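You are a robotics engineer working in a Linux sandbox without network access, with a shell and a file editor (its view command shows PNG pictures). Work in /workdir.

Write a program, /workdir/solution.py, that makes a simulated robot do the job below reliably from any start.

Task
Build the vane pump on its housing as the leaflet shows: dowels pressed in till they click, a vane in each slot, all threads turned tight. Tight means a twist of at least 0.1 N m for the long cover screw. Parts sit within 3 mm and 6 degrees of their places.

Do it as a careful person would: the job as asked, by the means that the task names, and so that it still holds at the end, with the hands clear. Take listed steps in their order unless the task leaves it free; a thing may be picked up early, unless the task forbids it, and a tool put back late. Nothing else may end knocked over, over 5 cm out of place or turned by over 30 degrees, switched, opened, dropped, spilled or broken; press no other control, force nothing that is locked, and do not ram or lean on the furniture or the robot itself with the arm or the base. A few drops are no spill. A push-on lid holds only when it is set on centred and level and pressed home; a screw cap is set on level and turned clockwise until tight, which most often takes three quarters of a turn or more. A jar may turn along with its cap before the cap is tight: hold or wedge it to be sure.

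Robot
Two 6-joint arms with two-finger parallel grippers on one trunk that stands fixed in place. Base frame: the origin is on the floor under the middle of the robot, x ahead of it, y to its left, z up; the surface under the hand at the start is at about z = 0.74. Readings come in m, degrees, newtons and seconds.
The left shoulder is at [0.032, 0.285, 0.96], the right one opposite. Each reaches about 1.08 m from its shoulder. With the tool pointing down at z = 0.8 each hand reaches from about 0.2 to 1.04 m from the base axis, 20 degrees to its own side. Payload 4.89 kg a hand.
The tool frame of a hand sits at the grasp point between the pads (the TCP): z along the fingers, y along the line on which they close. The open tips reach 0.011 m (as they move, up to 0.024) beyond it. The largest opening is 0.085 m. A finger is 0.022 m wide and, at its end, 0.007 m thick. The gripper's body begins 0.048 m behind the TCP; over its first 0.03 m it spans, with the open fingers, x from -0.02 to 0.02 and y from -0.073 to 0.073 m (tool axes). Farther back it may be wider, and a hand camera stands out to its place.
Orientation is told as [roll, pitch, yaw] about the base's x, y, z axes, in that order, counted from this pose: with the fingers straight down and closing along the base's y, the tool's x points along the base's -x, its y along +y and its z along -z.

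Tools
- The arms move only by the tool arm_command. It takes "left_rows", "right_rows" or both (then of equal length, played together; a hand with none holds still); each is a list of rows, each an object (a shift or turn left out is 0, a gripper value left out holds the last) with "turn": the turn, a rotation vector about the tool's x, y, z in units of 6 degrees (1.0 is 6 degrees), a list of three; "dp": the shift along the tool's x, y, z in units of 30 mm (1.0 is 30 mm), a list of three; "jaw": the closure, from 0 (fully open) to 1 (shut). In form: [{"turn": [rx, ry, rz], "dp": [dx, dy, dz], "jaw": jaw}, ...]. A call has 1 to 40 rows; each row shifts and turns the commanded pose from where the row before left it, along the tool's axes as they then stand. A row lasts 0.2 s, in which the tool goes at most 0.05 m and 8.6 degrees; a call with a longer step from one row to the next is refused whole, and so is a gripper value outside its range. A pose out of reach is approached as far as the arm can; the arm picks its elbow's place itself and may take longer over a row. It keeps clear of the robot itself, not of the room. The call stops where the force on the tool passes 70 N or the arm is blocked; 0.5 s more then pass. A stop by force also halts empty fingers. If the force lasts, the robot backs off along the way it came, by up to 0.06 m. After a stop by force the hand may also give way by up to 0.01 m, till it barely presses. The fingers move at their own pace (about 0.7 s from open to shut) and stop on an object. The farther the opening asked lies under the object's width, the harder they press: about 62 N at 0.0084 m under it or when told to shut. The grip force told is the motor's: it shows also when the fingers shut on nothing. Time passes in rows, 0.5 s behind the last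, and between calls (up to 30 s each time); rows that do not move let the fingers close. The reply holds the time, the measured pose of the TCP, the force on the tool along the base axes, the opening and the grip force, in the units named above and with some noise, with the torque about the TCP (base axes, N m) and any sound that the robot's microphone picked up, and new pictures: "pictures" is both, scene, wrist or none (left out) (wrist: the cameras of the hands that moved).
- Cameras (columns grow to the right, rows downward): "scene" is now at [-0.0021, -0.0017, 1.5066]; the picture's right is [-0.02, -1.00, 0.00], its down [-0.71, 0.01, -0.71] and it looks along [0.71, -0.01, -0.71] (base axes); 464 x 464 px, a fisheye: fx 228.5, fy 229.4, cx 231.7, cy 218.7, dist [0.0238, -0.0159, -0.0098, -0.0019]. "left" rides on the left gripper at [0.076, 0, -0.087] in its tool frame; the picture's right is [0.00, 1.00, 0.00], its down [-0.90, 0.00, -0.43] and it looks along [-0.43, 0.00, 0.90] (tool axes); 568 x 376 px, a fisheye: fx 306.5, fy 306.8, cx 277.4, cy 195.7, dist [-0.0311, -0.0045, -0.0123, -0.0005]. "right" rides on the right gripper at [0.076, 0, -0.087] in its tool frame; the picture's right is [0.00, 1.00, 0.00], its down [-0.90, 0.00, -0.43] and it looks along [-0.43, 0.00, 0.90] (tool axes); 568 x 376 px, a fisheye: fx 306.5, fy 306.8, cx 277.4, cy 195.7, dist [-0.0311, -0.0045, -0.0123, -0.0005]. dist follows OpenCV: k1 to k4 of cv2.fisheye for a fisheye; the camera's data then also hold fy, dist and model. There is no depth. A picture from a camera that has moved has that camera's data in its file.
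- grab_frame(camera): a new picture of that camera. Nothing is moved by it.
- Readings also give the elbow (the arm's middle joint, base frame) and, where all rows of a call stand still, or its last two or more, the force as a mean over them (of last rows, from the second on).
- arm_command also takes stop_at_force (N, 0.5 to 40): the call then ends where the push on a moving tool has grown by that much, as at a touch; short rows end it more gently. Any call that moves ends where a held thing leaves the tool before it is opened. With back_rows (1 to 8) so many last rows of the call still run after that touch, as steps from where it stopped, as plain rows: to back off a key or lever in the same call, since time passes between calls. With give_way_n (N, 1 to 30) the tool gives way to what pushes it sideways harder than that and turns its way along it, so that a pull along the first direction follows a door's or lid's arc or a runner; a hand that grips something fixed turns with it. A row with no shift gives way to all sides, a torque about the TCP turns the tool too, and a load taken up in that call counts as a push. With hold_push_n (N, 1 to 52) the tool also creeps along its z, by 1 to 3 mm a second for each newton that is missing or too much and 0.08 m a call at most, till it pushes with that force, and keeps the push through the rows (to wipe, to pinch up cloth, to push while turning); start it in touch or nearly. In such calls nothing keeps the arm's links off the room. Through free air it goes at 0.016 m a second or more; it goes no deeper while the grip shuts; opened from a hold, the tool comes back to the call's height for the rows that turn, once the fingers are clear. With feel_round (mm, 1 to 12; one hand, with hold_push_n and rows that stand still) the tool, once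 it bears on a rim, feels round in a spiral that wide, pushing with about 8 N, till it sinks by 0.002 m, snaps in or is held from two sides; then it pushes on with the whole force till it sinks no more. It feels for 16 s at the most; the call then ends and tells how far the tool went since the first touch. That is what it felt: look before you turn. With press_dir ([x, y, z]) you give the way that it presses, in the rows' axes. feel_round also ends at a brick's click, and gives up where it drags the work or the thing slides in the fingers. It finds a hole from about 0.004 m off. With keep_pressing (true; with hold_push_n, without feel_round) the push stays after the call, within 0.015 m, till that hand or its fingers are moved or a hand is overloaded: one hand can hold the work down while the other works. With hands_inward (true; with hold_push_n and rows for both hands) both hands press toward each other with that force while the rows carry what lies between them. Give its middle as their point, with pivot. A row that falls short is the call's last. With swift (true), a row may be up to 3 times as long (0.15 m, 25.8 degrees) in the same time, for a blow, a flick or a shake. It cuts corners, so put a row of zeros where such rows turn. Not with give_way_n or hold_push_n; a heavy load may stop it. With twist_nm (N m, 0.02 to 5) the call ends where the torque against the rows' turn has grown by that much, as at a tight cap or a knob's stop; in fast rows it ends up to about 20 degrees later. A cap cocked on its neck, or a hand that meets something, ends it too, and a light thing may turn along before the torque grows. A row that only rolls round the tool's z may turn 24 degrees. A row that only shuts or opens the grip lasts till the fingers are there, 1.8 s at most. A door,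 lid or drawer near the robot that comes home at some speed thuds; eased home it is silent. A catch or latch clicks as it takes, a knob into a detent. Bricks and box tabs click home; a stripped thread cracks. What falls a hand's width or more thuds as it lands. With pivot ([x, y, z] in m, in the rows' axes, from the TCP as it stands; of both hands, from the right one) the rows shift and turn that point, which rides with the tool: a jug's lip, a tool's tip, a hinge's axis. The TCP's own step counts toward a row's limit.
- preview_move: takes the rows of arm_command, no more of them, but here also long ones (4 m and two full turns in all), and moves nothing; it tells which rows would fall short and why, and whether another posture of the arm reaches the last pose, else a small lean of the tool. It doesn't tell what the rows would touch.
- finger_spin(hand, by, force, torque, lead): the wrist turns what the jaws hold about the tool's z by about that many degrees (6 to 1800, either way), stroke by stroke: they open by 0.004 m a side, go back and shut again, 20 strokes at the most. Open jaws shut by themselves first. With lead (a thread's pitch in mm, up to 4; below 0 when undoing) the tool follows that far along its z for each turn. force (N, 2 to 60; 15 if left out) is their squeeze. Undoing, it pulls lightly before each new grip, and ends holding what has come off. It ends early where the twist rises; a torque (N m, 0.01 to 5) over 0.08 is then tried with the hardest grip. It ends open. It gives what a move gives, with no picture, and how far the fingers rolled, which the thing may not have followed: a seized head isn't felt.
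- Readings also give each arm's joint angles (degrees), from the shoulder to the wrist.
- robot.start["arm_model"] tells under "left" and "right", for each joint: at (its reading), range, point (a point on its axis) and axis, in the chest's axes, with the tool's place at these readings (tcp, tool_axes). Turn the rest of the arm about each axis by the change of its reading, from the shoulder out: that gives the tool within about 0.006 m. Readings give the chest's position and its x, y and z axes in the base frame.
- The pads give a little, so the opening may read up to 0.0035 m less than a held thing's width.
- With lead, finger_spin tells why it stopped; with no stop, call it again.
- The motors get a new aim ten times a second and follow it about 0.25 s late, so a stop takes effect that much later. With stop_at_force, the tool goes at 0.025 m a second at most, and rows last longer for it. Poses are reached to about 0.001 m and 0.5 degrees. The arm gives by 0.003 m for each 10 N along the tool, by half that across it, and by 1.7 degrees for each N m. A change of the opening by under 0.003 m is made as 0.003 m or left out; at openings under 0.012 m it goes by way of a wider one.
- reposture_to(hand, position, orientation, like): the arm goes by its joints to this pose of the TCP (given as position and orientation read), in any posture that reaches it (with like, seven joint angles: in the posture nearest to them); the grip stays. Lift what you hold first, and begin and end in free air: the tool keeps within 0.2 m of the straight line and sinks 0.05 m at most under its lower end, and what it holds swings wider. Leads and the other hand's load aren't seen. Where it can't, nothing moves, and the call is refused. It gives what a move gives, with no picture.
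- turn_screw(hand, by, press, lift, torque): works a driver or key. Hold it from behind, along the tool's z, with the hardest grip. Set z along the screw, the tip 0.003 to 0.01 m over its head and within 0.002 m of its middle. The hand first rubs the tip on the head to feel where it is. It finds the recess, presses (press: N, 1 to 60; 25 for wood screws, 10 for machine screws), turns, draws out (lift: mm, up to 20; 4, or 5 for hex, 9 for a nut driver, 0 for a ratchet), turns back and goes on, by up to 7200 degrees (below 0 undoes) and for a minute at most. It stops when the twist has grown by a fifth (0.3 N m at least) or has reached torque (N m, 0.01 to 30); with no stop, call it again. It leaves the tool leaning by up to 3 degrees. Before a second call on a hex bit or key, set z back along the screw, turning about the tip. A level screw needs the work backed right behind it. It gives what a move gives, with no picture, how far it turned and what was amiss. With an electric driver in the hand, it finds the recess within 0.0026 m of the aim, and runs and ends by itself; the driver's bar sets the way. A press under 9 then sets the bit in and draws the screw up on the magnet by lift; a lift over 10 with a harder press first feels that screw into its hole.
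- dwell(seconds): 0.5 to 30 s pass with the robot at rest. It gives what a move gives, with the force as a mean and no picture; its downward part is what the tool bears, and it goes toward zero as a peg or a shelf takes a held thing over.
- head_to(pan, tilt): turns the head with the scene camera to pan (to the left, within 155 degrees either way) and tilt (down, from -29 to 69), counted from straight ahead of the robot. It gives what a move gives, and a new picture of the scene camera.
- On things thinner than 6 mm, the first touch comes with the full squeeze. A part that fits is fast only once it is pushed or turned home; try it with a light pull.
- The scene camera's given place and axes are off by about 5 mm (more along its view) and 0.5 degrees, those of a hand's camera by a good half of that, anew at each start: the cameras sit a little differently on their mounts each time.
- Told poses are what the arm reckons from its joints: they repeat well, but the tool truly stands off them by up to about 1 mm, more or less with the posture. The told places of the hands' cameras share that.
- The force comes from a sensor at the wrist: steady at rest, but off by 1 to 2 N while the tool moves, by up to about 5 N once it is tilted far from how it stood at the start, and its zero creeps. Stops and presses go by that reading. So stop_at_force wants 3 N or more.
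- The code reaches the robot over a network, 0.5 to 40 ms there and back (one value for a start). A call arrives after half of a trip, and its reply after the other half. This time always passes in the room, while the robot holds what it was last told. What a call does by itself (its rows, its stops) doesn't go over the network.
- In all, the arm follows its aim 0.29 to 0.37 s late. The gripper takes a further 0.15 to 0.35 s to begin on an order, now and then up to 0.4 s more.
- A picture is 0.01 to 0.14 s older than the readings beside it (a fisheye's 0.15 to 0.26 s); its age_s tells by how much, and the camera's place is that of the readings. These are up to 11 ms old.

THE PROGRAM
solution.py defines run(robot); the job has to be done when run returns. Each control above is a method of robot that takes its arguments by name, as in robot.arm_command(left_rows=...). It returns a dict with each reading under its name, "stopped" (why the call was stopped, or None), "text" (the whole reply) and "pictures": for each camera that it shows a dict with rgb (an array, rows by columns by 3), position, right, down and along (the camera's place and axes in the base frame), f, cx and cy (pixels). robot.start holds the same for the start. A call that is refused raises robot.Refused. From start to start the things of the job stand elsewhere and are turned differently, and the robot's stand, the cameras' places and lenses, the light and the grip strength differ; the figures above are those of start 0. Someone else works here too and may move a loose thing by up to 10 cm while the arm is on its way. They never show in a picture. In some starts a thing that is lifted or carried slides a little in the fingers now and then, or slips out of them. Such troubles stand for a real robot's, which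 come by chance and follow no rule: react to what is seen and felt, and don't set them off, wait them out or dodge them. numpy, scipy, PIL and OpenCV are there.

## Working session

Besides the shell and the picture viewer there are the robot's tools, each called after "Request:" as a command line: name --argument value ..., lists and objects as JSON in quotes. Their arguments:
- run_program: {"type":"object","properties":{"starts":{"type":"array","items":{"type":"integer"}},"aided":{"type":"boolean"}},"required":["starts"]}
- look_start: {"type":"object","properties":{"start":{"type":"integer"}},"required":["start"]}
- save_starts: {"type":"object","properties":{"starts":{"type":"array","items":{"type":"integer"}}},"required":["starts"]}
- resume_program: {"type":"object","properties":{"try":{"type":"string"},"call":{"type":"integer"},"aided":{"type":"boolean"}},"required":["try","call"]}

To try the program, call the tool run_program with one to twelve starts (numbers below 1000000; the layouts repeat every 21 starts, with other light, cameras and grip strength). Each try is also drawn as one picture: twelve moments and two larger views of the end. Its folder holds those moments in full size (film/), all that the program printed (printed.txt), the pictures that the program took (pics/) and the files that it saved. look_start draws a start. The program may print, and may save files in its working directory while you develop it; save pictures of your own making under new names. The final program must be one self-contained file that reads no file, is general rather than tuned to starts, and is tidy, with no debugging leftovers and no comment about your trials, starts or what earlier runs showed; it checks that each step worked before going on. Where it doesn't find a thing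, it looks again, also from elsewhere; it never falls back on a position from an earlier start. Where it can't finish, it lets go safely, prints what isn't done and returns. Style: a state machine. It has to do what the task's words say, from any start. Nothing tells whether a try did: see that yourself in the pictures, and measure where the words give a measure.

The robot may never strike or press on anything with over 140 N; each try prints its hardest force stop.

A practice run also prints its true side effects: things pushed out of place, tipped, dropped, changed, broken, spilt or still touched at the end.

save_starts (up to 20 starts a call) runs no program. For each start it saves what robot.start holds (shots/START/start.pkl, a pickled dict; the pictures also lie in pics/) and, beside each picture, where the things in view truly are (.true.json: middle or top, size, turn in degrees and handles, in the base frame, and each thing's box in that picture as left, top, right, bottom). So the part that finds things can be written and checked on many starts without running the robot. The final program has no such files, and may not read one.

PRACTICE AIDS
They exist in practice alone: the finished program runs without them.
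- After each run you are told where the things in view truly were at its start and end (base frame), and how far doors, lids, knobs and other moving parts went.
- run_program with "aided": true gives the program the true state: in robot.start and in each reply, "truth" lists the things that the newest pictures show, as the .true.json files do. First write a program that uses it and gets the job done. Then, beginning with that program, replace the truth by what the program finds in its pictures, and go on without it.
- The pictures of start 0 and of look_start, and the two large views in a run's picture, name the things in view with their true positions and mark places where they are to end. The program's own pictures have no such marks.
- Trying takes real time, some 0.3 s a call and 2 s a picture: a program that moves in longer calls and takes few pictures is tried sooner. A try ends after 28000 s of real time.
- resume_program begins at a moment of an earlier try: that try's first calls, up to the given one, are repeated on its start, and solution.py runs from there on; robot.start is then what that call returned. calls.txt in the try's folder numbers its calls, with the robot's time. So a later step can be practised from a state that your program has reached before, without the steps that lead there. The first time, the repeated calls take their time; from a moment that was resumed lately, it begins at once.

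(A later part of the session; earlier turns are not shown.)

```bash
cd /workdir; ls; ls src dev tools; wc -l src/*.py; cat dev/x6.py
```

```text
build.py
dev
pics
runs
shots
solution.py
src
src_old1
start0
tools
view
dev:
base.py
hooks.py
x0.py
x1.py
x2.py
x3.py
x4.py
x5.py
x6.py

src:
a_geometry.py
b_shapes.py
c_vision.py
d_hand.py
e_bench.py
f_finding.py
g_handling.py
h_job.py

tools:
ba1.py
ba2.py
cam.py
cands.pkl
dbg.py
ed.py
edge.py
kin.py
lib.py
mont.py
o2.py
st.sh
t1.py
t10.py
t11.py
t12.py
t13.py
t14.py
t15.py
t2.py
t20.py
t21.py
t22.py
t23.py
t24.py
t3.py
t4.py
t5.py
t6.py
t7.py
t8.py
t9.py
truth.py
  130 src/a_geometry.py
  147 src/b_shapes.py
  213 src/c_vision.py
  223 src/d_hand.py
  129 src/e_bench.py
   95 src/f_finding.py
  339 src/g_handling.py
  380 src/h_job.py
 1656 total
def _truth(self, arm, name):
    arm.look(); return [(t["centre"], t["tilt"]) for t in _S["truth"] if t["name"] == name]
def _exp(self):
    seal = self.spare(SEAL)
    arm, place = self.bring(seal, turned_alike(SEAL, pose(0, 0, 26)), 8.0, lift=6.0)
    goal = self.housing.pose @ place; grip = seal.grip
    for off, force in (((1.3, 0), 0), ((1.3, 0), 12), ((-1.3, 0), 12), ((0, 1.3), 12), ((0, 0), 12), ((0, 0), 20)):
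        arm.settle(raised(shifted(goal, (*off, 0)), 11) @ grip)
        arm.feel((0, 0, -5.5), force=3.5, stride=0.7)
        trace(f"-- off {off} force {force}"); self.over(arm, goal)
        if force:
            arm.press(force); self.over(arm, goal)
        arm.held = None; at = arm.aim
        arm.grip(34); arm.move(raised(arm.aim, 40))
        v = arm.look(); m = fit([v], SEAL, raised(goal, 7), (3,3,1,15,15,.1), (4,3,2,1.5,1.5), pivot=pose(0,0,4))
        trace(f"   seen {np.round(step_between(goal, m.pose), 1)} {m.support:.2f} truth {_truth(self, arm, 'lip seal')}")
        arm.settle(pose(*m.pose[:2, 3], goal[2, 3] + 7) @ pose(yaw=yaw_of(goal)) @ grip)
        arm.grip(21); trace(f"   regrip {arm.opening:.1f} {arm.reply[arm.hand + '_gripper_force']}")
        arm.move(raised(arm.aim, 20), stride=3.0); trace(f"   lifted {arm.opening:.1f} {_truth(self, arm, 'lip seal')}")
        arm.held = seal
        v = self.look(arm); m = fit([v], SEAL, seal.pose, (3,3,.5,5,5,.1), (4,3,2,1.5,1.5), pivot=pose(0,0,4)); trace(f"   in hand {np.round(step_between(seal.pose, m.pose), 1)}")
    return "done"
Job.exp = _exp
```

```bash
cd /workdir; cat src/a_*.py src/b_*.py src/c_*.py
```

```text
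"""Builds the vane pump: finds the parts with the hand cameras, stacks them on the housing, tightens the screws.

Lengths are in mm and angles in degrees, in the robot's base frame. A pose is a 4 x 4 matrix. A part's own frame
has its origin in the middle of its underside and its x along its long side.
"""
import contextlib
import itertools
import re
from dataclasses import dataclass, field

import cv2
import numpy as np
from scipy import fft
from scipy.optimize import least_squares, linear_sum_assignment
from scipy.spatial.transform import Rotation

TABLE = 740.0


class Setback(Exception):
    """A step did not work out; the job looks at the bench again and goes on from what it finds."""


# ---------------------------------------------------------------------------------------------------- geometry

def pose(x=0.0, y=0.0, z=0.0, yaw=0.0, pitch=0.0, roll=0.0):
    m = np.eye(4)
    m[:3, :3] = Rotation.from_euler("xyz", [roll, pitch, yaw], degrees=True).as_matrix()
    m[:3, 3] = x, y, z
    return m


DOWN = pose(pitch=180.0)  # the tool with its fingers straight down, closing along y


def inverse(m):
    out = np.eye(4)
    out[:3, :3] = m[:3, :3].T
    out[:3, 3] = -m[:3, :3].T @ m[:3, 3]
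    return out


def carry(m, points):
    return np.asarray(points, float) @ m[:3, :3].T + m[:3, 3]


def shifted(m, shift):
    out = m.copy()
    out[:3, 3] += shift
    return out


def raised(m, height):
    return shifted(m, (0.0, 0.0, height))


def nudged(m, step):
    """The pose after a shift and a turn (six numbers) along its own axes."""
    change = np.eye(4)
    change[:3, :3] = Rotation.from_rotvec(step[3:], degrees=True).as_matrix()
    change[:3, 3] = step[:3]
    return m @ change


def step_between(a, b):
    """The shift and turn, along a's axes, that lead from a to b."""
    change = inverse(a) @ b
    return np.concatenate([change[:3, 3], Rotation.from_matrix(change[:3, :3]).as_rotvec(degrees=True)])


def wrapped(angle, period=360.0):
    return (angle + period / 2) % period - period / 2


def yaw_of(m):
    return float(np.degrees(np.arctan2(m[1, 0], m[0, 0])))


def lean_of(m):
    return float(np.degrees(np.arccos(min(abs(m[2, 2]), 1.0))))


def apart(a, b):
    """How far two poses lie from each other, seen from above."""
    return float(np.hypot(*(a[:2, 3] - b[:2, 3])))


def size(vector):
    return float(np.linalg.norm(vector))


@dataclass
class Box:
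    frame: np.ndarray
    half: np.ndarray

    @staticmethod
    def spanning(xs, ys, zs):
        ends = np.sort(np.array([xs, ys, zs], float))
        return Box(pose(*ends.mean(1)), (ends[:, 1] - ends[:, 0]) / 2)

    def at(self, m):
        return Box(m @ self.frame, self.half)

    def grown(self, margin):
        return Box(self.frame, self.half + margin)

    def hides(self, eye, points, margin=0.0):
        """Which of the points the box hides from the eye."""
        to_box = inverse(self.frame)
        start = carry(to_box, eye)
        way = carry(to_box, points) - start
        way[np.abs(way) < 1e-9] = 1e-9
        half = self.half + margin
        a, b = (-half - start) / way, (half - start) / way
        enter, leave = np.minimum(a, b).max(-1), np.maximum(a, b).min(-1)
        return (enter < leave) & (leave > 0) & (enter < 1)

    def distance(self, points):
        """From the box's surface; below zero inside it."""
        q = np.abs(carry(inverse(self.frame), points)) - self.half
        return np.linalg.norm(np.maximum(q, 0), axis=-1) + np.minimum(q.max(-1), 0)

    def lattice(self, spacing):
        axes = [np.linspace(-h, h, int(np.ceil(2 * h / spacing)) + 1) for h in self.half]
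        return carry(self.frame, np.stack(np.meshgrid(*axes), -1).reshape(-1, 3))


def block(length, width, bottom, top, x=0.0, y=0.0):
    return Box.spanning((x - length / 2, x + length / 2), (y - width / 2, y + width / 2), (bottom, top))


# ------------------------------------------------------------------------------------------- shapes of the things
# An edge is a list of rows (x, y, z, tx, ty, tz): points with the edge's direction there.

def arc(x, y, z, radius, first=0.0, last=360.0, radius_y=None, spacing=2.5):
    radius_y = radius_y or radius
    count = max(int(np.radians(last - first) * radius / spacing), int((last - first) / 26), 2)
    a = np.radians(first + (last - first) * (np.arange(count) + 0.5) / count)
    along = np.stack([-radius * np.sin(a), radius_y * np.cos(a), 0 * a], 1)
    points = np.stack([x + radius * np.cos(a), y + radius_y * np.sin(a), z + 0 * a], 1)
    return np.hstack([points, along / np.linalg.norm(along, axis=1, keepdims=True)])


def line(a, b, spacing=3.0):
    a, b = np.array(a, float), np.array(b, float)
    count = max(int(size(b - a) / spacing), 2)
    points = a + (b - a) * ((np.arange(count) + 0.5) / count)[:, None]
    return np.hstack([points, np.tile((b - a) / size(b - a), (count, 1))])


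def edges_at(m, edges):
    return np.hstack([carry(m, edges[:, :3]), edges[:, 3:] @ m[:3, :3].T])


def all_round(edges, times):
    return np.vstack([edges_at(pose(yaw=360 * i / times), edges) for i in range(times)])


def outline(length, width, z, corner, spacing=3.0):
    a, b = length / 2, width / 2
    half = [line((a, corner - b, z), (a, b - corner, z), spacing), line((a - corner, b, z), (corner - a, b, z), spacing)]
    if corner > 3:
        half += [arc(a - corner, b - corner, z, corner, 0, 90), arc(corner - a, b - corner, z, corner, 90, 180)]
    return all_round(np.vstack(half), 2)


DOWEL_HOLES = ((34.0, -16.0), (-34.0, 16.0))
SCREW_HOLES = ((37.0, 4.0), (-37.0, -4.0))


def face(z, dowel_radius, screw_radius, length=91.6, width=57.6):
    """What all the stacked parts have in common: the outline and the four holes."""
    return np.vstack([outline(length, width, z, 15.0)] + [arc(x, y, z, dowel_radius) for x, y in DOWEL_HOLES]
                     + [arc(x, y, z, screw_radius) for x, y in SCREW_HOLES])


def ports(z):
    return all_round(np.vstack([arc(0, 0, z, 17.0, 28, 62), arc(0, 0, z, 22.0, 28, 62)]), 4)


def rotor_face(z):
    sides = [line((9.0, y, z), (20.0, y, z), 1.5) for y in (-2.85, 2.85)]
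    return all_round(np.vstack(sides + [arc(0, 0, z, 20.8, 11, 49, spacing=2.0)]), 6)


def cuboid(length, width, top, bottom):
    uprights = [line((x, y, bottom), (x, y, top), 1.5)
                for x in (-length / 2, length / 2) for y in (-width / 2, width / 2)]
    return np.vstack(uprights + [outline(length, width, bottom, 0.3, 1.0)])


@dataclass
class Rod:
    """An upright cylinder on a shape's axis. Its outline depends on where it is seen from."""
    radius: float
    bottom: float
    top: float
    foot: bool = False  # whether its lower rim stands out
    crown: bool = False  # whether its upper rim does

    def outline(self, eye):
        toward = np.degrees(np.arctan2(eye[1], eye[0]))
        spread = np.degrees(np.arccos(min(self.radius / (np.hypot(eye[0], eye[1]) + 1e-9), 1.0)))
        edges = [edges_at(pose(yaw=toward + turn), line((self.radius, 0, self.bottom), (self.radius, 0, self.top), 2.0))
                 for turn in (-spread, spread)]
        if self.foot:
            edges.append(arc(0, 0, self.bottom, self.radius, toward - 80, toward + 80, spacing=1.2))
        if self.crown:
            edges.append(arc(0, 0, self.top, self.radius, toward + 100, toward + 260, spacing=1.2))
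        return np.vstack(edges)


@dataclass(eq=False)
class Shape:
    name: str
    face: np.ndarray  # the edges in the plane by which it is searched for
    solids: list  # boxes that hold all of it
    period: float = 180.0  # it looks the same after this turn; 0 if it is round
    more: list = field(default_factory=list)  # edges in other planes
    rods: list = field(default_factory=list)
    cores: list = field(default_factory=list)  # boxes inside it that hide some of its own edges

    def __post_init__(self):
        self.edges = np.vstack([self.face] + self.more)
        self.radius = float(np.hypot(self.edges[:, 0], self.edges[:, 1]).max())
        self.height = max(box.frame[2, 3] + box.half[2] for box in self.solids)

    def seen_from(self, eye):
        return np.vstack([self.edges] + [rod.outline(eye) for rod in self.rods])


def turned_alike(shape, m):
    """All the poses in which the shape looks the same."""
    return [m @ pose(yaw=yaw) for yaw in np.arange(0, 360, shape.period or 15.0)]


def rounded_core(bottom, top):
    return [block(91, 36, bottom, top - 0.3), block(83, 49, bottom, top - 0.3), block(70, 57, bottom, top - 0.3)]


def round_solid(radius, bottom, top):
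    return [block(2 * radius, 1.16 * radius, bottom, top).at(pose(yaw=yaw)) for yaw in (0, 60, 120)]


def round_core(radius, bottom, top):
    return [block(1.8 * radius, 0.8 * radius, bottom, top - 0.3).at(pose(yaw=yaw)) for yaw in (0, 45, 90, 135)]


FLANGE = [outline(124, 80, 7, 8.0, 4.0)] + [arc(x, y, 7, 3.15) for x in (-54, 54) for y in (-32, 32)]
HOUSING = Shape("housing", np.vstack([face(34, 3.15, 2.95, 92, 58), ports(34), arc(0, 0, 34, 12.25)]),
                [block(124, 80, 0, 7), block(92, 58, 0, 34), block(131, 26, 7, 33)], more=FLANGE,
                cores=rounded_core(7, 34) + [block(131, 24, 8, 31)])
PLATE = Shape("port plate", np.vstack([face(8, 4.3, 3.4), ports(8), arc(0, 0, 8, 6.45)]), [block(92, 58, 0, 8)])
RING = Shape("cam ring", np.vstack([face(20, 4.3, 3.4), arc(0, 0, 20, 26.1, radius_y=21.65)]), [block(92, 58, 0, 20)])
COVER = Shape("cover", face(10, 4.3, 3.4), [block(92, 58, 0, 10), block(30, 30, 0, 24)],
              more=[arc(0, 0, 24, 14.0)], cores=round_core(14, 10, 24))
ROTOR = Shape("rotor", rotor_face(38.7), [block(42, 42, 19, 38.7)] + round_solid(6, 0, 51), period=60.0,
              more=[arc(0, 0, 51, 4.83)], cores=round_core(6, 38.7, 50))
SEAL = Shape("lip seal", np.vstack([arc(0, 0, 8, r, spacing=2.0) for r in (7.0, 10.3)]), [block(24, 24, 0, 8)], period=0.0)
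DOWEL = Shape("dowel", arc(0, 0, 46, 2.7, spacing=1.0), round_solid(4, 0, 46), period=0.0,
              rods=[Rod(4.0, 10.0, 44.7, foot=True), Rod(3.0, 0.5, 5.0, foot=True)])
VANE = Shape("vane", outline(12, 5, 20, 0.3, 1.0), [block(12, 5, 0, 20)], more=[cuboid(12, 5, 20, 0)],
             cores=[block(11.6, 4.6, 0.2, 19.8)])
SCREW = Shape("screw", arc(0, 0, 48, 5.25, spacing=1.0), [block(11, 11, 45, 49), block(6, 6, 0, 49)], period=0.0,
              rods=[Rod(2.7, 0.5, 42.0, foot=True)], cores=round_core(4.5, 45, 47.5))
DOWEL_RACK = Shape("dowel rack", outline(124, 48, 23, 4.0), [block(124, 48, 0, 23)])
VANE_RACK = Shape("vane rack", outline(116, 72, 12, 4.0), [block(116, 72, 0, 12)])
SCREW_RACK = Shape("screw rack", outline(73, 28.5, 32, 4.5), [block(73, 29, 0, 32)])
STAND = Shape("driver's stand", np.vstack([outline(105, 70, 70, 1.0), arc(0, 0, 70, 5.0)]), [block(105, 70, 0, 70)],
              more=[outline(105, 70, 0, 1.0, 6.0)], cores=[block(104, 69, 0.5, 69.5)])
CROSS = [line((1.5, y, 220), (5.25, y, 220), 1.0) for y in (-1.4, 1.4)] + [line((5.25, -1.4, 220), (5.25, 1.4, 220), 1.4)]
LABEL = ([line((-20.6, y, 127), (-20.6, y, 189), 4.0) for y in (-13, 13)]
         + [line((-20.6, -13, z), (-20.6, 13, z)) for z in (125.5, 190.5)])
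DRIVER = Shape("driver", all_round(np.vstack(CROSS), 4),
               [block(42, 42, 86, 220), block(16, 60, 94, 110), block(16, 16, 64, 86), block(6, 6, 0, 64)], period=360.0,
               more=LABEL, rods=[Rod(3.0, 8.0, 40.0)], cores=[block(40, 40, 116, 217)])


# ------------------------------------------------------------------------------------------------------ vision

def told_place(picture):
    u, _, vt = np.linalg.svd(np.array([picture["right"], picture["down"], picture["along"]], float).T)
    m = pose(*1000 * np.asarray(picture["position"]))
    m[:3, :3] = u @ vt
    return m


class View:
    """One picture of a hand camera. `mount` corrects the camera's told place; `screens` are boxes in its way."""

    def __init__(self, picture, told, mount, screens):
        self.rgb = picture["rgb"].astype(np.float32)
        self.told = told
        self.focal = np.array([picture["f"], picture["fy"]])
        self.centre = np.array([picture["cx"], picture["cy"]])
        self.dist = picture["dist"]
        self.mount = mount
        self.screens = screens

    @property
    def frame(self):
        return nudged(self.told, self.mount)

    def pixels(self, points, frame=None):
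        q = carry(inverse(self.frame if frame is None else frame), points)
        off_axis = np.hypot(q[..., 0], q[..., 1]) + 1e-9
        t = np.minimum(np.arctan2(off_axis, q[..., 2]), 1.3)
        k, t2 = self.dist, t * t
        bent = t * (1 + t2 * (k[0] + t2 * (k[1] + t2 * (k[2] + t2 * k[3]))))
        return q[..., :2] * (bent / off_axis)[..., None] * self.focal + self.centre

    def sees(self, points, boxes=(), border=6):
        uv = self.pixels(points)
        height, width = self.rgb.shape[:2]
        seen = (uv > border).all(-1) & (uv[..., 0] < width - border) & (uv[..., 1] < height - border)
        seen &= np.linalg.norm((uv - self.centre) / self.focal, axis=-1) < 0.93
        eye = self.frame[:3, 3]
        for box in itertools.chain(self.screens, boxes):
            seen &= ~box.hides(eye, points)
        return seen

    def colours(self, uv):
        table = uv.astype(np.float32).reshape(len(uv), -1, 2)
        colours = cv2.remap(self.rgb, table, None, cv2.INTER_CUBIC, borderMode=cv2.BORDER_REPLICATE)
        return colours.reshape(*uv.shape[:-1], 3).clip(0)

    def plan(self, grid):
        """The picture laid onto a grid of points, and which of them it shows."""
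        coarse = self.sees(grid[::3, ::3]).astype(np.uint8)
        seen = cv2.resize(cv2.erode(coarse, np.ones((3, 3))), grid.shape[1::-1], interpolation=cv2.INTER_NEAREST)
        return self.colours(self.pixels(grid)), seen > 0

    def trace(self, edges, reach):
        """Looks across each edge point for the strongest step of colour: its pixel, the normal, found or not."""
        uv = self.pixels(edges[:, :3])
        along = self.pixels(edges[:, :3] + 0.1 * edges[:, 3:]) - uv
        along /= np.linalg.norm(along, axis=1, keepdims=True) + 1e-9
        normal = np.stack([-along[:, 1], along[:, 0]], 1)
        offsets = np.arange(-reach - 1, reach + 1.01, 0.25)
        across = uv[:, None] + offsets[:, None] * normal[:, None]
        profile = sum(self.colours(across + side * along[:, None]) for side in (-0.7, 0.0, 0.7)) / 3
        step = np.linalg.norm(profile[:, 6:] - profile[:, :-6], axis=2)
        offsets = offsets[3:-3]
        best = np.argmax(step[:, 1:-1] * (1 - 0.3 * (offsets[1:-1] / reach) ** 2), 1) + 1
        before, peak, after = (step[np.arange(len(best)), best + i] for i in (-1, 0, 1))
        found = (peak >= 0.98 * np.maximum(before, after)) & (peak > 18) & (best > 1) & (best < len(offsets) - 2)
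        fine = np.clip(0.5 * (before - after) / np.minimum(before - 2 * peak + after, -1e-6), -1, 1)
        return uv + (offsets[best] + 0.25 * fine)[:, None] * normal, normal, found


@dataclass
class Match:
    pose: np.ndarray
    support: float  # the share of the edge points in view that the pictures confirm
    seen: float  # the share of the edge points that the best picture has in view


ON_TABLE = (30.0, 30.0, 0.3, 0.05, 0.05, 30.0)  # how far a fit may move a thing along and about its axes
MOUNT_PLAY = np.array([3.0, 3.0, 4.0, 0.4, 0.4, 0.4])


def fit(views, shape, guess, play=ON_TABLE, reaches=(5, 3, 2, 1.5), boxes=(), pivot=np.eye(4), calibrate=False):
    """Moves the shape about `pivot` till its edges lie on the pictures'; with `calibrate`, the camera's mount too."""
    mount = views[0].mount
    spread = np.concatenate([play, MOUNT_PLAY] if calibrate else [play])
    unknown = np.concatenate([np.zeros(6), mount])[:len(spread)]
    start, back = guess @ pivot, inverse(pivot)

    def misses(x, traces):
        m = nudged(start, x[:6]) @ back
        return np.concatenate([
            ((view.pixels(carry(m, points), nudged(view.told, x[6:]) if calibrate else None) - uv) * normal).sum(1)
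            for view, points, uv, normal in traces])

    def traced(reach):
        m = nudged(start, unknown[:6]) @ back
        cores = [core.at(m) for core in shape.cores] + list(boxes)
        traces, counts, shares = [], [], [0.0]
        for view in views:
            own = shape.seen_from(carry(inverse(m), view.frame[:3, 3]))
            edges = edges_at(m, own)
            seen = view.sees(edges[:, :3], cores)
            if seen.sum() >= 6:
                uv, normal, found = view.trace(edges[seen], reach)
                traces.append((view, own[seen][found, :3], uv[found], normal[found]))
                counts.append(seen.sum())
                shares.append(seen.mean())
        return traces if sum(len(uv) for _, _, uv, _ in traces) >= 6 else None, sum(counts), max(shares)

    for reach in reaches:
        traces, _, seen = traced(reach)
        if not traces:
            return Match(guess, 0.0, seen)
        miss = misses(unknown, traces)
        slopes = np.stack([(misses(unknown + 0.01 * e, traces) - miss) / 0.01 for e in np.eye(len(spread))], 1)
        change = np.zeros(len(spread))
        for _ in range(6):
            weight = 1 / (1 + ((miss + slopes @ change) / (0.3 * reach)) ** 2) ** 2
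            normal_matrix = slopes.T @ (slopes * weight[:, None]) + np.diag(spread ** -2.0)
            change = -np.linalg.solve(normal_matrix, slopes.T @ (weight * miss) + unknown / spread ** 2)
        unknown = unknown + change
        if calibrate:
            mount[:] = unknown[6:]
    traces, count, seen = traced(2.5)
    m = nudged(start, unknown[:6]) @ back
    if not shape.period:
        m = m @ pose(yaw=-step_between(guess, m)[5])
    return Match(m, (np.abs(misses(unknown, traces)) < 1.6).sum() / count if traces else 0.0, seen)


def plan_grid(xs, ys, z, cell):
    x, y = np.meshgrid(np.arange(*xs, cell), np.arange(*ys, cell), indexing="ij")
    return np.stack([x, y, np.full_like(x, z)], -1)


def edge_field(views, grid):
    """Per grid point, the direction of the edge that the views agree on, as a complex number of twice its angle."""
    total, weights = 0.0, 1e-9
    for view in views:
        image, seen = view.plan(grid)
        gx, gy = (cv2.Scharr(image, cv2.CV_32F, *order) / 32 for order in ((0, 1), (1, 0)))
        doubled = (gx * gx - gy * gy).sum(-1) + 2j * (gx * gy).sum(-1)
        offset = view.frame[:3, 3] - grid
        weight = seen * (100 * offset[..., 2] / (offset ** 2).sum(-1)) ** 2
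        total = total + weight * doubled / (np.abs(doubled) + 200)
        weights = weights + weight
    return (total / weights).astype(np.complex64)


def search(views, shape, xs, ys, base=TABLE, cell=1.5, count=4):
    """The likeliest poses of a level shape whose middle lies in the given ranges, each with its score."""
    pad = shape.radius + 5
    level, planes = shape.edges[shape.edges[:, 5] == 0], []
    for z in np.unique(level[:, 2]):
        grid = plan_grid((xs[0] - pad, xs[1] + pad), (ys[0] - pad, ys[1] + pad), base + z, cell)
        padded = [fft.next_fast_len(n) for n in grid.shape[:2]]
        blur = np.exp(-2 * (0.6 * np.pi) ** 2 * np.add.outer(*(fft.fftfreq(n) ** 2 for n in padded)), dtype=np.float32)
        planes.append((level[level[:, 2] == z], blur * fft.fft2(edge_field(views, grid), padded)))
    turns = max(int(np.radians(shape.period) * shape.radius / (2 * cell)), 1)
    best, best_yaw = np.full(padded, -1.0), np.zeros(padded)
    for yaw in np.arange(turns) * shape.period / turns:
        product = 0
        for edges, spectrum in planes:
            edges = edges_at(pose(yaw=yaw), edges)
            stencil = np.zeros(padded, np.complex64)
            np.add.at(stencil, tuple(np.round(edges[:, :2].T / cell).astype(int)), -(edges[:, 3] + 1j * edges[:, 4]) ** 2)
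            product = product + spectrum * fft.fft2(stencil).conj()
        score = fft.ifft2(product).real / len(level)
        best_yaw[score > best] = yaw
        best = np.maximum(best, score)
    best = best[:grid.shape[0], :grid.shape[1]]
    best[(np.abs(grid[..., :2] - [np.mean(xs), np.mean(ys)]) > [np.ptp(xs) / 2, np.ptp(ys) / 2]).any(-1)] = -1
    guesses = []
    while len(guesses) < count and best.max() > 0.1:
        at = np.unravel_index(best.argmax(), best.shape)
        guesses.append((float(best[at]), pose(*grid[at][:2], base, best_yaw[at])))
        best[np.linalg.norm(grid - grid[at], axis=-1) < 0.6 * shape.radius] = -1
    return guesses


def search_near(views, shape, guess, within):
    """The likeliest pose that close to the guess, turned as little as its symmetry allows."""
    cell = max(min(size(view.frame[:3, 3] - guess[:3, 3]) for view in views) / 300, shape.radius / 50)
    found = search(views, shape, *(guess[i, 3] + np.array([-within, within]) for i in (0, 1)), guess[2, 3], cell, 1)
    m = found[0][1] if found else guess
    return pose(*m[:3, 3], yaw_of(guess) + (wrapped(yaw_of(m) - yaw_of(guess), shape.period) if shape.period else 0))


def find_mount(views, shape, guess, boxes):
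    """Sets the camera's mount so that all views agree on where the standing shape is, and tells where that is."""
    mount, sights = views[0].mount, []
    for view in views:
        match = fit([view], shape, search_near([view], shape, guess, 14.0), play=(5, 5, 6, 1, 1, 3), boxes=boxes)
        points = shape.edges[::6, :3]
        points = points[view.sees(carry(match.pose, points), boxes)]
        if match.support > 0.6:
            sights.append((view, points, view.pixels(carry(match.pose, points))))
    if len(sights) < 4:
        return Match(guess, 0.0, 0.0)

    def misses(x):
        m = nudged(guess, x[:6])
        return np.concatenate([x / np.concatenate([ON_TABLE, MOUNT_PLAY])] + [
            (view.pixels(carry(m, points), nudged(view.told, x[6:])) - uv).ravel() for view, points, uv in sights])

    x = least_squares(misses, np.concatenate([np.zeros(6), mount]), loss="soft_l1").x
    mount[:] = x[6:]
    return fit(views, shape, pose(*nudged(guess, x[:6])[:2, 3], guess[2, 3], yaw_of(guess) + x[5]),
               play=(5, 5, 0.1, 0.2, 0.2, 5), reaches=(3, 2, 1.5), boxes=boxes, calibrate=True)
```

```bash
cd /workdir; cat src/d_*.py src/e_*.py src/f_*.py
```

```text
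# ------------------------------------------------------------------------------------------- the hand and the arm

FULL_OPENING = 85.2
UPPER_ARM, FOREARM = 425.0, 392.0
LONGEST_STRETCH = 808.0  # from the shoulder to the wrist, with the elbow still a little bent


def tip_reach(opening):
    """How far the fingertips stand out beyond the TCP."""
    return -32.5 + float(np.sqrt(57.15 ** 2 - (opening / 2 - 6) ** 2))


def fingers(opening, margin=0.0):
    """The fingers and their links as boxes in the tool's frame."""
    h, tip, m = opening / 2, tip_reach(opening), margin
    parts = []
    for side in (-1, 1):
        parts += [Box.spanning((-11 - m, 11 + m), (side * (h - m), side * (h + 7 + m)), (tip - 38, tip + m)),
                  Box.spanning((-7 - m, 7 + m), (side * h, side * (h + 14 + m)), (tip - 45, tip - 9 + m)),
                  Box.spanning((-19, 19), (side * (h - m), side * (h + 18)), (tip - 70, tip - 47 + m)),
                  Box.spanning((-10, 10), (side * h, side * (h + 35)), (tip - 70, tip - 44 + m)),
                  Box.spanning((-10, 10), (side * h * 0.6, side * min(h + 52, 73)), (-80, tip - 57))]
    return parts + [Box.spanning((-20, 20), (-40, 40), (-80, -50))]


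def hand_balls(opening):
    """The hand as balls (x, y, z, radius) in the tool's frame."""
    h, tip = opening / 2, tip_reach(opening)
    balls = [(80, 0, -100, 30), (45, 0, -112, 26), (0, 0, -110, 44), (0, 0, -150, 44), (0, 0, -195, 44)]
    for side in (-1, 1):
        balls += [(x, side * (h + y), tip - z, 1.5) for x in (-11, -4, 4, 11) for y in (0.5, 7) for z in (0, 9, 22, 36)]
        balls += [(x, side * (h + 14), tip - z, 1.5) for x in (-7, 7) for z in (9, 22, 36)]
        balls += [(0, side * (h + 16), tip - 62, 23), (0, side * min(h + 36, 56), -72, 22), (0, side * 18, -78, 30)]
    return np.array(balls, float)


@dataclass
class Posture:
    """How an arm stands to bring its tool to a pose."""
    stretch: float
    heading: float
    twist: float  # of the last joint
    balls: np.ndarray

    @staticmethod
    def of(side, tool):
        shoulder = np.array([60.0, 420.0 * side, 960.0])
        hand = tool[:3, 3] - 242 * tool[:3, 2]
        x, y, _ = hand - shoulder
        heading = np.arctan2(y, x) + side * np.arcsin(134 / max(np.hypot(x, y), 140))
        ahead, across = np.array([np.cos(heading), np.sin(heading), 0]), np.array([-np.sin(heading), np.cos(heading), 0])
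        link = np.cross(tool[:3, 2], across)
        link /= size(link)
        wrist = hand - 100 * link
        outer = wrist + 127 * side * across
        along, up = (wrist - shoulder) @ ahead, wrist[2] - shoulder[2]
        stretch = float(np.hypot(along, up))
        lift = np.arctan2(up, along) + np.arccos(min((stretch ** 2 + UPPER_ARM ** 2 - FOREARM ** 2)
                                                     / (2 * stretch * UPPER_ARM), 1.0))
        elbow = shoulder + UPPER_ARM * (np.cos(lift) * ahead + (0, 0, np.sin(lift)))
        centres = np.vstack([np.linspace(hand, wrist, 4), np.linspace(wrist, outer, 4), np.linspace(outer, elbow, 10)])
        twist = np.degrees(np.arctan2(-tool[:3, 1] @ link, -tool[:3, 0] @ link))
        return Posture(stretch, float(np.degrees(heading)), float(twist), np.c_[centres, np.full(len(centres), 50.0)])

    @property
    def possible(self):
        return self.stretch < LONGEST_STRETCH and abs(self.twist) < 165


def backed(tool, distance):
    return nudged(tool, (0.0, 0.0, -distance, 0.0, 0.0, 0.0))


class Arm:
    """One arm with its gripper and camera, moved by poses instead of rows."""

    def __init__(self, robot, hand):
        self.robot, self.hand = robot, hand
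        self.side = 1 if hand == "left" else -1
        self.mount = np.zeros(6)  # how the camera sits off its told place
        self.level = 0.0  # how far the told heights lie over the true ones
        self.calibrated = False
        self.held = None
        self.clicks = 0
        self.read(robot.start)
        self.take_aim()
        self.camera = inverse(self.at) @ told_place(robot.start["pictures"][hand])

    def read(self, reply):
        roll, pitch, yaw = reply[f"{self.hand}_orientation"]
        x, y, z = 1000 * np.array(reply[f"{self.hand}_position"])
        self.at = pose(x, y, z - self.level, yaw, pitch, roll) @ DOWN
        self.opening = 1000 * reply[f"{self.hand}_opening"]
        self.force = np.array(reply[f"{self.hand}_contact_force"])
        self.reply = reply

    def take_aim(self):
        """After a stop the arm aims about where it stands; the next landings tell more exactly where."""
        self.aim, self.landings = self.at, 1

    def posture(self, tool):
        return Posture.of(self.side, tool)

    def upright_at(self, m):
        """The tool's easiest pose over that one: pointing down, with the wrist not turned."""
        over = pose(*m[:2, 3], TABLE + 100)
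        return over @ pose(yaw=self.posture(over @ DOWN).heading) @ DOWN

    def stretch_to(self, m):
        return self.posture(pose(*m[:2, 3], TABLE + 100) @ DOWN).stretch

    def between(self, a, b, stride=40.0, turn=7.0):
        """Poses along a straight way, turning the way that keeps the last joint off its stops."""
        tilts, yaws = [], []
        for m in (a, b):
            axis = np.cross((0, 0, -1), m[:3, 2])
            tilts.append(axis / (size(axis) + 1e-12) * np.degrees(np.arccos(np.clip(-m[2, 2], -1, 1))))
            upright = Rotation.from_rotvec(-tilts[-1], degrees=True).as_matrix() @ m[:3, :3] @ DOWN[:3, :3]
            heading = self.posture(m).heading
            yaws.append(heading + wrapped(yaw_of(upright) - heading))
        count = int(max(size(b[:3, 3] - a[:3, 3]) / stride, np.hypot(size(tilts[1] - tilts[0]), yaws[1] - yaws[0]) / turn))
        way = []
        for t in np.linspace(0, 1, count + 2)[1:]:
            m = nudged(pose(*(a[:3, 3] + t * (b[:3, 3] - a[:3, 3]))), (0, 0, 0, *(tilts[0] + t * (tilts[1] - tilts[0]))))
            way.append(m @ pose(yaw=yaws[0] + t * (yaws[1] - yaws[0])) @ DOWN)
        return way

    def play(self, way, opening=None, **options):
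        """Runs through the poses, a row for each. False if the robot stopped on the way."""
        rows = []
        for m in way:
            step = step_between(self.aim, m)
            rows.append({"dp": (step[:3] / 30).tolist(), "turn": (step[3:] / 6).tolist()})
            self.aim = m
        if opening is not None:
            rows[0]["jaw"] = float(np.clip(1 - opening / FULL_OPENING, 0, 1))
        for first in range(0, len(rows), 40):
            if not self.take_note(self.robot.arm_command(**{f"{self.hand}_rows": rows[first:first + 40]}, **options)):
                return False
        return True

    def take_note(self, reply):
        """Reads the reply to a move. False if the move was stopped."""
        self.read(reply)
        self.clicks += len(re.findall(r"heard:.*(?:snap|click)", reply["text"]))
        if reply["stopped"]:
            self.take_aim()
        if self.held and (reply[f"{self.hand}_gripper_force"] < 3 or self.opening < 1):
            lost, self.held = self.held, None
            lost.pose = self.at @ inverse(lost.grip)
            lost.grip, lost.host, lost.strayed = None, None, True
            raise Setback(f"the {lost.shape.name} has left the fingers")
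        return not reply["stopped"]

    def move(self, *stops, opening=None, stride=40.0):
        """Goes through free air by way of the poses."""
        way = []
        for stop in stops:
            way += self.between(way[-1] if way else self.aim, stop, stride) + [stop]
        if not self.play(way + way[-1:] * 2, opening):  # the still rows let the arm come to rest before a picture
            raise Setback(f"the {self.hand} arm was stopped: {self.reply['stopped']}")
        self.landings = 1 if size(self.aim[:3, 3] - self.at[:3, 3]) > 1.5 else self.landings + 1
        self.aim = nudged(self.aim, step_between(self.aim, self.at) / self.landings)

    def settle(self, target, within=0.3, tries=6):
        """Lands on the pose anew till the fingertips, or the foot of what they hold, lie close to their place."""
        tip = inverse(self.held.grip)[:3, 3] if self.held else (0, 0, 25)

        def miss():
            return size((carry(self.at, tip) - carry(target, tip))[:2])

        if size(step_between(self.aim, target)) > 0.3:
            self.move(raised(target, 4.0), target)
        for attempt in range(tries):
            if miss() < within * (1 + attempt / tries):
                break
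            self.move(shifted(target, (2.5 * np.cos(2.4 * attempt), 2.5 * np.sin(2.4 * attempt), 4.0)), target)
        trace(f"   settle {attempt} miss {miss():.2f} {np.round(step_between(target, self.at), 2)}")  # dev

    def feel(self, shift, force=5.0, stride=3.0):
        """Shifts the tool till it touches something. False if it went all the way without."""
        start, landings, way = self.aim, self.landings, np.array(shift) / size(shift)
        if self.play(self.between(start, shifted(start, shift), stride), stop_at_force=force):
            return False
        self.aim, self.landings = shifted(start, way * ((self.at[:3, 3] - start[:3, 3]) @ way)), min(landings, 4)
        return True

    def press(self, force, rows=8, feel_round=None):
        """Pushes down with that force, giving way to the sides or feeling round for a hole, and eases off again."""
        down = (-self.aim[2, :3]).tolist()
        options = {"feel_round": feel_round} if feel_round else {"give_way_n": 2}
        self.play([self.aim] * rows, hold_push_n=force, press_dir=down, **options)
        self.play([self.aim] * 8, hold_push_n=2, press_dir=down, give_way_n=1)
        self.take_aim()

    def push_to_click(self, most=56.0):
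        """Pushes down with the fingertips till a click, or up to the force `most`, and lets up again. The arm bends
        sideways under the load, so each step first makes up for that."""
        start, tip, clicks = self.aim, (0, 0, tip_reach(self.opening)), self.clicks
        touched, unloaded = carry(self.at, tip), self.force
        for _ in range(16):
            step = 0.8 * (touched - carry(self.at, tip)) + 0.1 * (self.force - unloaded)
            step[2] = -3.2
            if not self.play([shifted(self.aim, step / 2)] + [shifted(self.aim, step)] * 3):
                break
            trace(f"      push {np.round(carry(self.at, tip) - touched, 1)} {self.force}")  # dev
            if self.clicks > clicks or self.force[2] > most:
                break
        self.move(raised(start, 3.0), stride=5.0)

    def grip(self, opening):
        self.play([self.aim], opening)

    def correct_level(self, error):
        self.level += error
        self.aim = raised(self.aim, -error)
        self.read(self.reply)

    def look(self):
        picture = self.robot.grab_frame(camera=self.hand)["pictures"][self.hand]
        return View(picture, self.at @ self.camera, self.mount, [box.at(self.at) for box in fingers(self.opening, 1.5)])


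# --------------------------------------------------------------------------------------------------- the bench

BENCH_X, BENCH_Y = (590.0, 1190.0), (-640.0, 640.0)  # where things are searched for
TALLEST = TABLE + 280.0  # anything unknown on the bench is taken to be this high


@dataclass(eq=False)
class Thing:
    shape: Shape
    pose: np.ndarray
    host: "Thing" = None  # the rack or the housing that it belongs in now, if any
    seat: np.ndarray = None  # its pose in the host's frame
    grip: np.ndarray = None  # the tool's pose in its frame, while it is held
    fast: bool = False  # pressed home or turned tight
    strayed: bool = False  # it left the fingers and has not been found again

    @property
    def stands(self):
        return self.grip is None and not self.strayed and (self.host is None or self.host.stands)

    def boxes(self):
        return [box.at(self.pose) for box in self.shape.solids]


class Bench:
    """What is known to stand on the bench, and how far a hand keeps off it."""
    CELL = 5.0

    def __init__(self):
        self.things = []
        self.grid = plan_grid((450.0, 1350.0), (-800.0, 800.0), TABLE, self.CELL)
        self.room = np.full(self.grid.shape[:2], 1000.0)  # the distance to the nearest unknown thing
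        self.top = np.ones(self.grid.shape[:2])  # the distance to the nearest place that is not bench top

    def all(self, shape):
        return [thing for thing in self.things if thing.shape is shape]

    def one(self, shape):
        return next(iter(self.all(shape)), None)

    def riders(self, thing):
        return [other for other in self.things if other.host is thing and other.grip is None]

    def shift(self, thing, m):
        """Notes a standing thing's new pose; what stands in it goes along."""
        thing.pose, thing.strayed = m, False
        for rider in self.riders(thing):
            rider.pose = m @ rider.seat

    def boxes(self, ignore=()):
        return [box for thing in self.things if thing.stands and thing not in ignore for box in thing.boxes()]

    def chart(self, groups):
        """Marks as taken whatever is neither the top's own colour nor a known thing."""
        known = [box.grown(9) for box in self.boxes()]
        bare, other, hidden = (np.zeros(self.grid.shape[:2], bool) for _ in range(3))
        for views in groups:
            colour = top_colour(views)
            for view in views:
                image, seen = view.plan(self.grid)
                behind = np.any([box.hides(view.frame[:3, 3], self.grid) for box in known], 0)
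                bare |= seen & ~behind & is_top(image, colour)
                other |= seen & ~behind & ~is_top(image, colour)
                hidden |= seen & behind
        top = (bare | hidden & ~other).astype(np.uint8)
        top = cv2.morphologyEx(cv2.morphologyEx(top, cv2.MORPH_OPEN, np.ones((3, 3))), cv2.MORPH_CLOSE, np.ones((4, 4)))
        _, labels, stats, _ = cv2.connectedComponentsWithStats(top)
        top = (labels == 1 + stats[1:, cv2.CC_STAT_AREA].argmax()).astype(np.uint8)
        between_sides = (np.cumsum(top, 1) > 0) & (np.cumsum(top[:, ::-1], 1)[:, ::-1] > 0)
        far = self.grid[..., 0] > 1000
        taken = (top == 0) & (np.cumsum(top, 0) > 12) & (between_sides | far)
        taken = cv2.morphologyEx(taken.astype(np.uint8), cv2.MORPH_OPEN, np.ones((4, 4)))
        self.room = self.CELL * cv2.distanceTransform(1 - taken, cv2.DIST_L2, 5)
        self.top = self.CELL * cv2.distanceTransform(top, cv2.DIST_L2, 5)

    def cells(self, points):
        index = np.round((points[..., :2] - self.grid[0, 0, :2]) / self.CELL).astype(int)
        return tuple(np.clip(index[..., i], 0, self.room.shape[i] - 1) for i in (0, 1))

    def spots(self, thing, candidates, ignore=()):
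        """Those of the poses in which the thing would stand free on the top, each with the room round it."""
        room = np.min([self.top] + [box.distance(self.grid + (0, 0, box.frame[2, 3] - TABLE))
                                    for box in self.boxes([thing, *self.riders(thing), *ignore])], 0)
        points = np.vstack([Box(box.frame, box.half * (1, 1, 0)).lattice(12.0) for box in thing.shape.solids])
        spots = [(float(room[self.cells(carry(m, points))].min()), m) for m in candidates]
        return [spot for spot in spots if spot[0] > 8]

    def clearance(self, balls, ignore=(), floor=TABLE):
        centres, radii = balls[:, :3], balls[:, 3]
        unknown = np.hypot(self.room[self.cells(centres)], np.maximum(centres[:, 2] - TALLEST, 0))
        gaps = [unknown - 5, centres[:, 2] - floor + 1.2] + [box.distance(centres) for box in self.boxes(ignore)]
        return float((np.min(gaps, 0) - radii).min())

    def allows(self, arm, way, opening, ignore=(), margin=0.0, load=(), floor=TABLE):
        """Whether the arm can take all these poses without touching anything; `load` are more balls on the tool."""
        hand = np.vstack([hand_balls(opening), *load])
        balls = []
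        for tool in way:
            posture = arm.posture(tool)
            if not posture.possible:
                return False
            balls += [posture.balls, np.c_[carry(tool, hand[:, :3]), hand[:, 3]]]
        return not balls or self.clearance(np.vstack(balls), ignore, floor) > margin + 10 * (not arm.calibrated)

    def route(self, arm, goal, opening):
        """The stops of a clear way to the pose, or None."""
        start, load = arm.aim, []
        if arm.held:
            points = np.vstack([box.at(inverse(arm.held.grip)).lattice(12.0) for box in arm.held.shape.solids])
            load = [np.c_[points, np.zeros(len(points))]]

        def over(m, height, draw_in):
            toward = np.array([60.0, 420.0 * arm.side, m[2, 3]]) - m[:3, 3]
            return shifted(m, draw_in * toward / size(toward) + (0, 0, max(height - m[2, 3], 0)))

        routes = [[goal]] + [[over(start, height, a), over(goal, height, b), goal]
                             for a, b in ((0, 0), (0, 60), (60, 0), (60, 60), (150, 150))
                             for height in (TABLE + 130, TABLE + 190, TABLE + 270, TABLE + 340)]
        for stops in routes:
            way = [m for a, b in zip([start] + stops, stops) for m in arm.between(a, b, 12.0, 6.0)]
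            inner = [m for m in way if min(size(m[:3, 3] - end[:3, 3]) for end in (start, goal)) > 30]
            middle = [m for m in way if min(apart(m, end) for end in (start, goal)) > 90]
            if (self.allows(arm, way, opening, margin=-1.0, load=load)
                    and self.allows(arm, inner, opening, margin=10.0, load=load)
                    and self.allows(arm, middle, opening, load=load, floor=TABLE + 58)):
                return [b for a, b in zip([start] + stops, stops) if b is goal or size(step_between(a, b)) > 1]
        return None


# ------------------------------------------------------------------------------------------------ finding things

LOOSE = (HOUSING, SEAL, PLATE, RING, ROTOR, COVER)
RACKS = (DOWEL_RACK, VANE_RACK, SCREW_RACK)
STOCK = {  # what each rack holds, and where
    DOWEL_RACK: (DOWEL, [pose(x, 0, 13) for x in (-46, -12)]),
    VANE_RACK: (VANE, [pose(x, y, 4, 90) for y in (20, -20) for x in (40, 0, -40)]),
    SCREW_RACK: (SCREW, [pose(x, 0, 4) for x in (20, -20)]),
    STAND: (DRIVER, [pose(0, 0, 6)]),
}


def hues(colours):
    """The shares of red and of blue, counted from grey."""
    return colours[..., ::2] / (colours.sum(-1, keepdims=True) + 1) - 1 / 3


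def top_colour(views):
    """The colour of the bench top, which fills most of the middle of the work area."""
    grid = plan_grid((680.0, 1000.0), (-400.0, 400.0), TABLE, 5.0)
    return np.median(np.vstack([image[seen] for image, seen in (view.plan(grid) for view in views)]), 0)


def is_top(colours, top):
    alike = np.linalg.norm(hues(colours) - hues(top), axis=-1) < 0.7 * size(hues(top)) + 0.01
    return alike & (colours.sum(-1) > 0.5 * top.sum())


def stands_alone(views, shape, m, top):
    """Near 1 if the bench top shows all round the shape's footprint and nowhere under it."""
    foot = shape.solids[0]
    (a, b), turns = foot.half[:2], np.linspace(0, 2 * np.pi, 40, endpoint=False)
    rim = np.stack([np.cos(turns), np.sin(turns)], 1)
    rim /= ((rim ** 6).sum(1) ** (1 / 6))[:, None]
    shares = []
    for half, z in (((0.75 * a, 0.75 * b), foot.frame[2, 3] + foot.half[2]), ((a + 16, b + 16), 0.0)):
        points = carry(m, np.c_[rim * half, np.full(len(rim), z)])
        seen = np.array([view.sees(points, [box.at(m) for box in shape.solids] if z == 0 else ()) for view in views])
        bare = np.array([is_top(view.colours(view.pixels(points)), top) for view in views]) & seen
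        shares.append((bare.any(0) if z == 0 else bare.sum(0) > seen.sum(0) / 2).sum() / max(seen.any(0).sum(), 1))
    return (1 - 0.5 * shares[0]) * shares[1]


def find_stand(views):
    """The stand is found by the driver in it, the one thing over the bench that is far bluer than the top."""
    blue = max(2 * hues(top_colour(views))[1], 0.11)
    votes = 0.0
    for height in (160, 185, 210):
        grid = plan_grid(BENCH_X, BENCH_Y, TABLE + height, 4.0)
        for image, seen in (view.plan(grid) for view in views):
            votes = votes + seen * np.where((hues(image)[..., 1] > blue) & (image.mean(-1) > 45), 1.0, -1.0)
    votes = cv2.blur(votes, (11, 11))
    x, y, _ = grid[np.unravel_index(votes.argmax(), votes.shape)]
    stands = search(views, STAND, (x - 15, x + 15), (y - 15, y + 15), count=1) if votes.max() > 1.2 else []
    trace(f"   driver votes {votes.max():.1f} at {x:.0f} {y:.0f} {[round(s[0], 2) for s in stands]}")  # dev
    return {STAND: pose(*m[:3, 3], wrapped(yaw_of(m), 180)) for _, m in stands}


def recognise(groups, shapes, xs=BENCH_X, ys=BENCH_Y):
    """Gives each shape the likeliest place, no two the same. `groups` holds the views, a list for each camera."""
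    sites, best = [], {}
    for views in groups:
        top = top_colour(views)
        eyes = [view.frame[1, 3] for view in views]
        near = max(ys[0], min(eyes) - 200), min(ys[1], max(eyes) + 200)
        for row, shape in enumerate(shapes):
            for score, guess in search(views, shape, xs, near, count=5):
                score *= 0.3 + 0.7 * stands_alone(views, shape, guess, top)
                site = next((i for i, other in enumerate(sites) if apart(other, guess) < 30), len(sites))
                if site == len(sites):
                    sites.append(guess)
                if score > best.get((row, site), (0.0,))[0]:
                    best[row, site] = score, guess, views
    scores = np.zeros((len(shapes), len(sites) + len(shapes)))
    for at, (score, _, _) in best.items():
        scores[at] = score
    found = {}
    for at in zip(*linear_sum_assignment(scores, maximize=True)):
        trace(f"   {shapes[at[0]].name}: {scores[at]:.2f} of {np.round(np.sort(scores[at[0]])[::-1][:3], 2)}")  # dev
        if scores[at] > 0.25:
            shape, (_, guess, views) = shapes[at[0]], best[at]
            m = fit(views, shape, guess, play=(5, 5, 3, 0.05, 0.05, 5), reaches=(2, 1.5)).pose
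            found[shape] = pose(*m[:2, 3], TABLE, yaw_of(m))
    return found


def with_socket_ahead(views, rack):
    """The dowel rack's pose, turned so that its wide, dark socket lies on the +x side."""
    def brightness(m):
        point = carry(m, [(32, 0, 23)])
        return np.mean([view.colours(view.pixels(point)) for view in views if view.sees(point)[0]] or [0])

    return min(turned_alike(DOWEL_RACK, rack), key=brightness)
```

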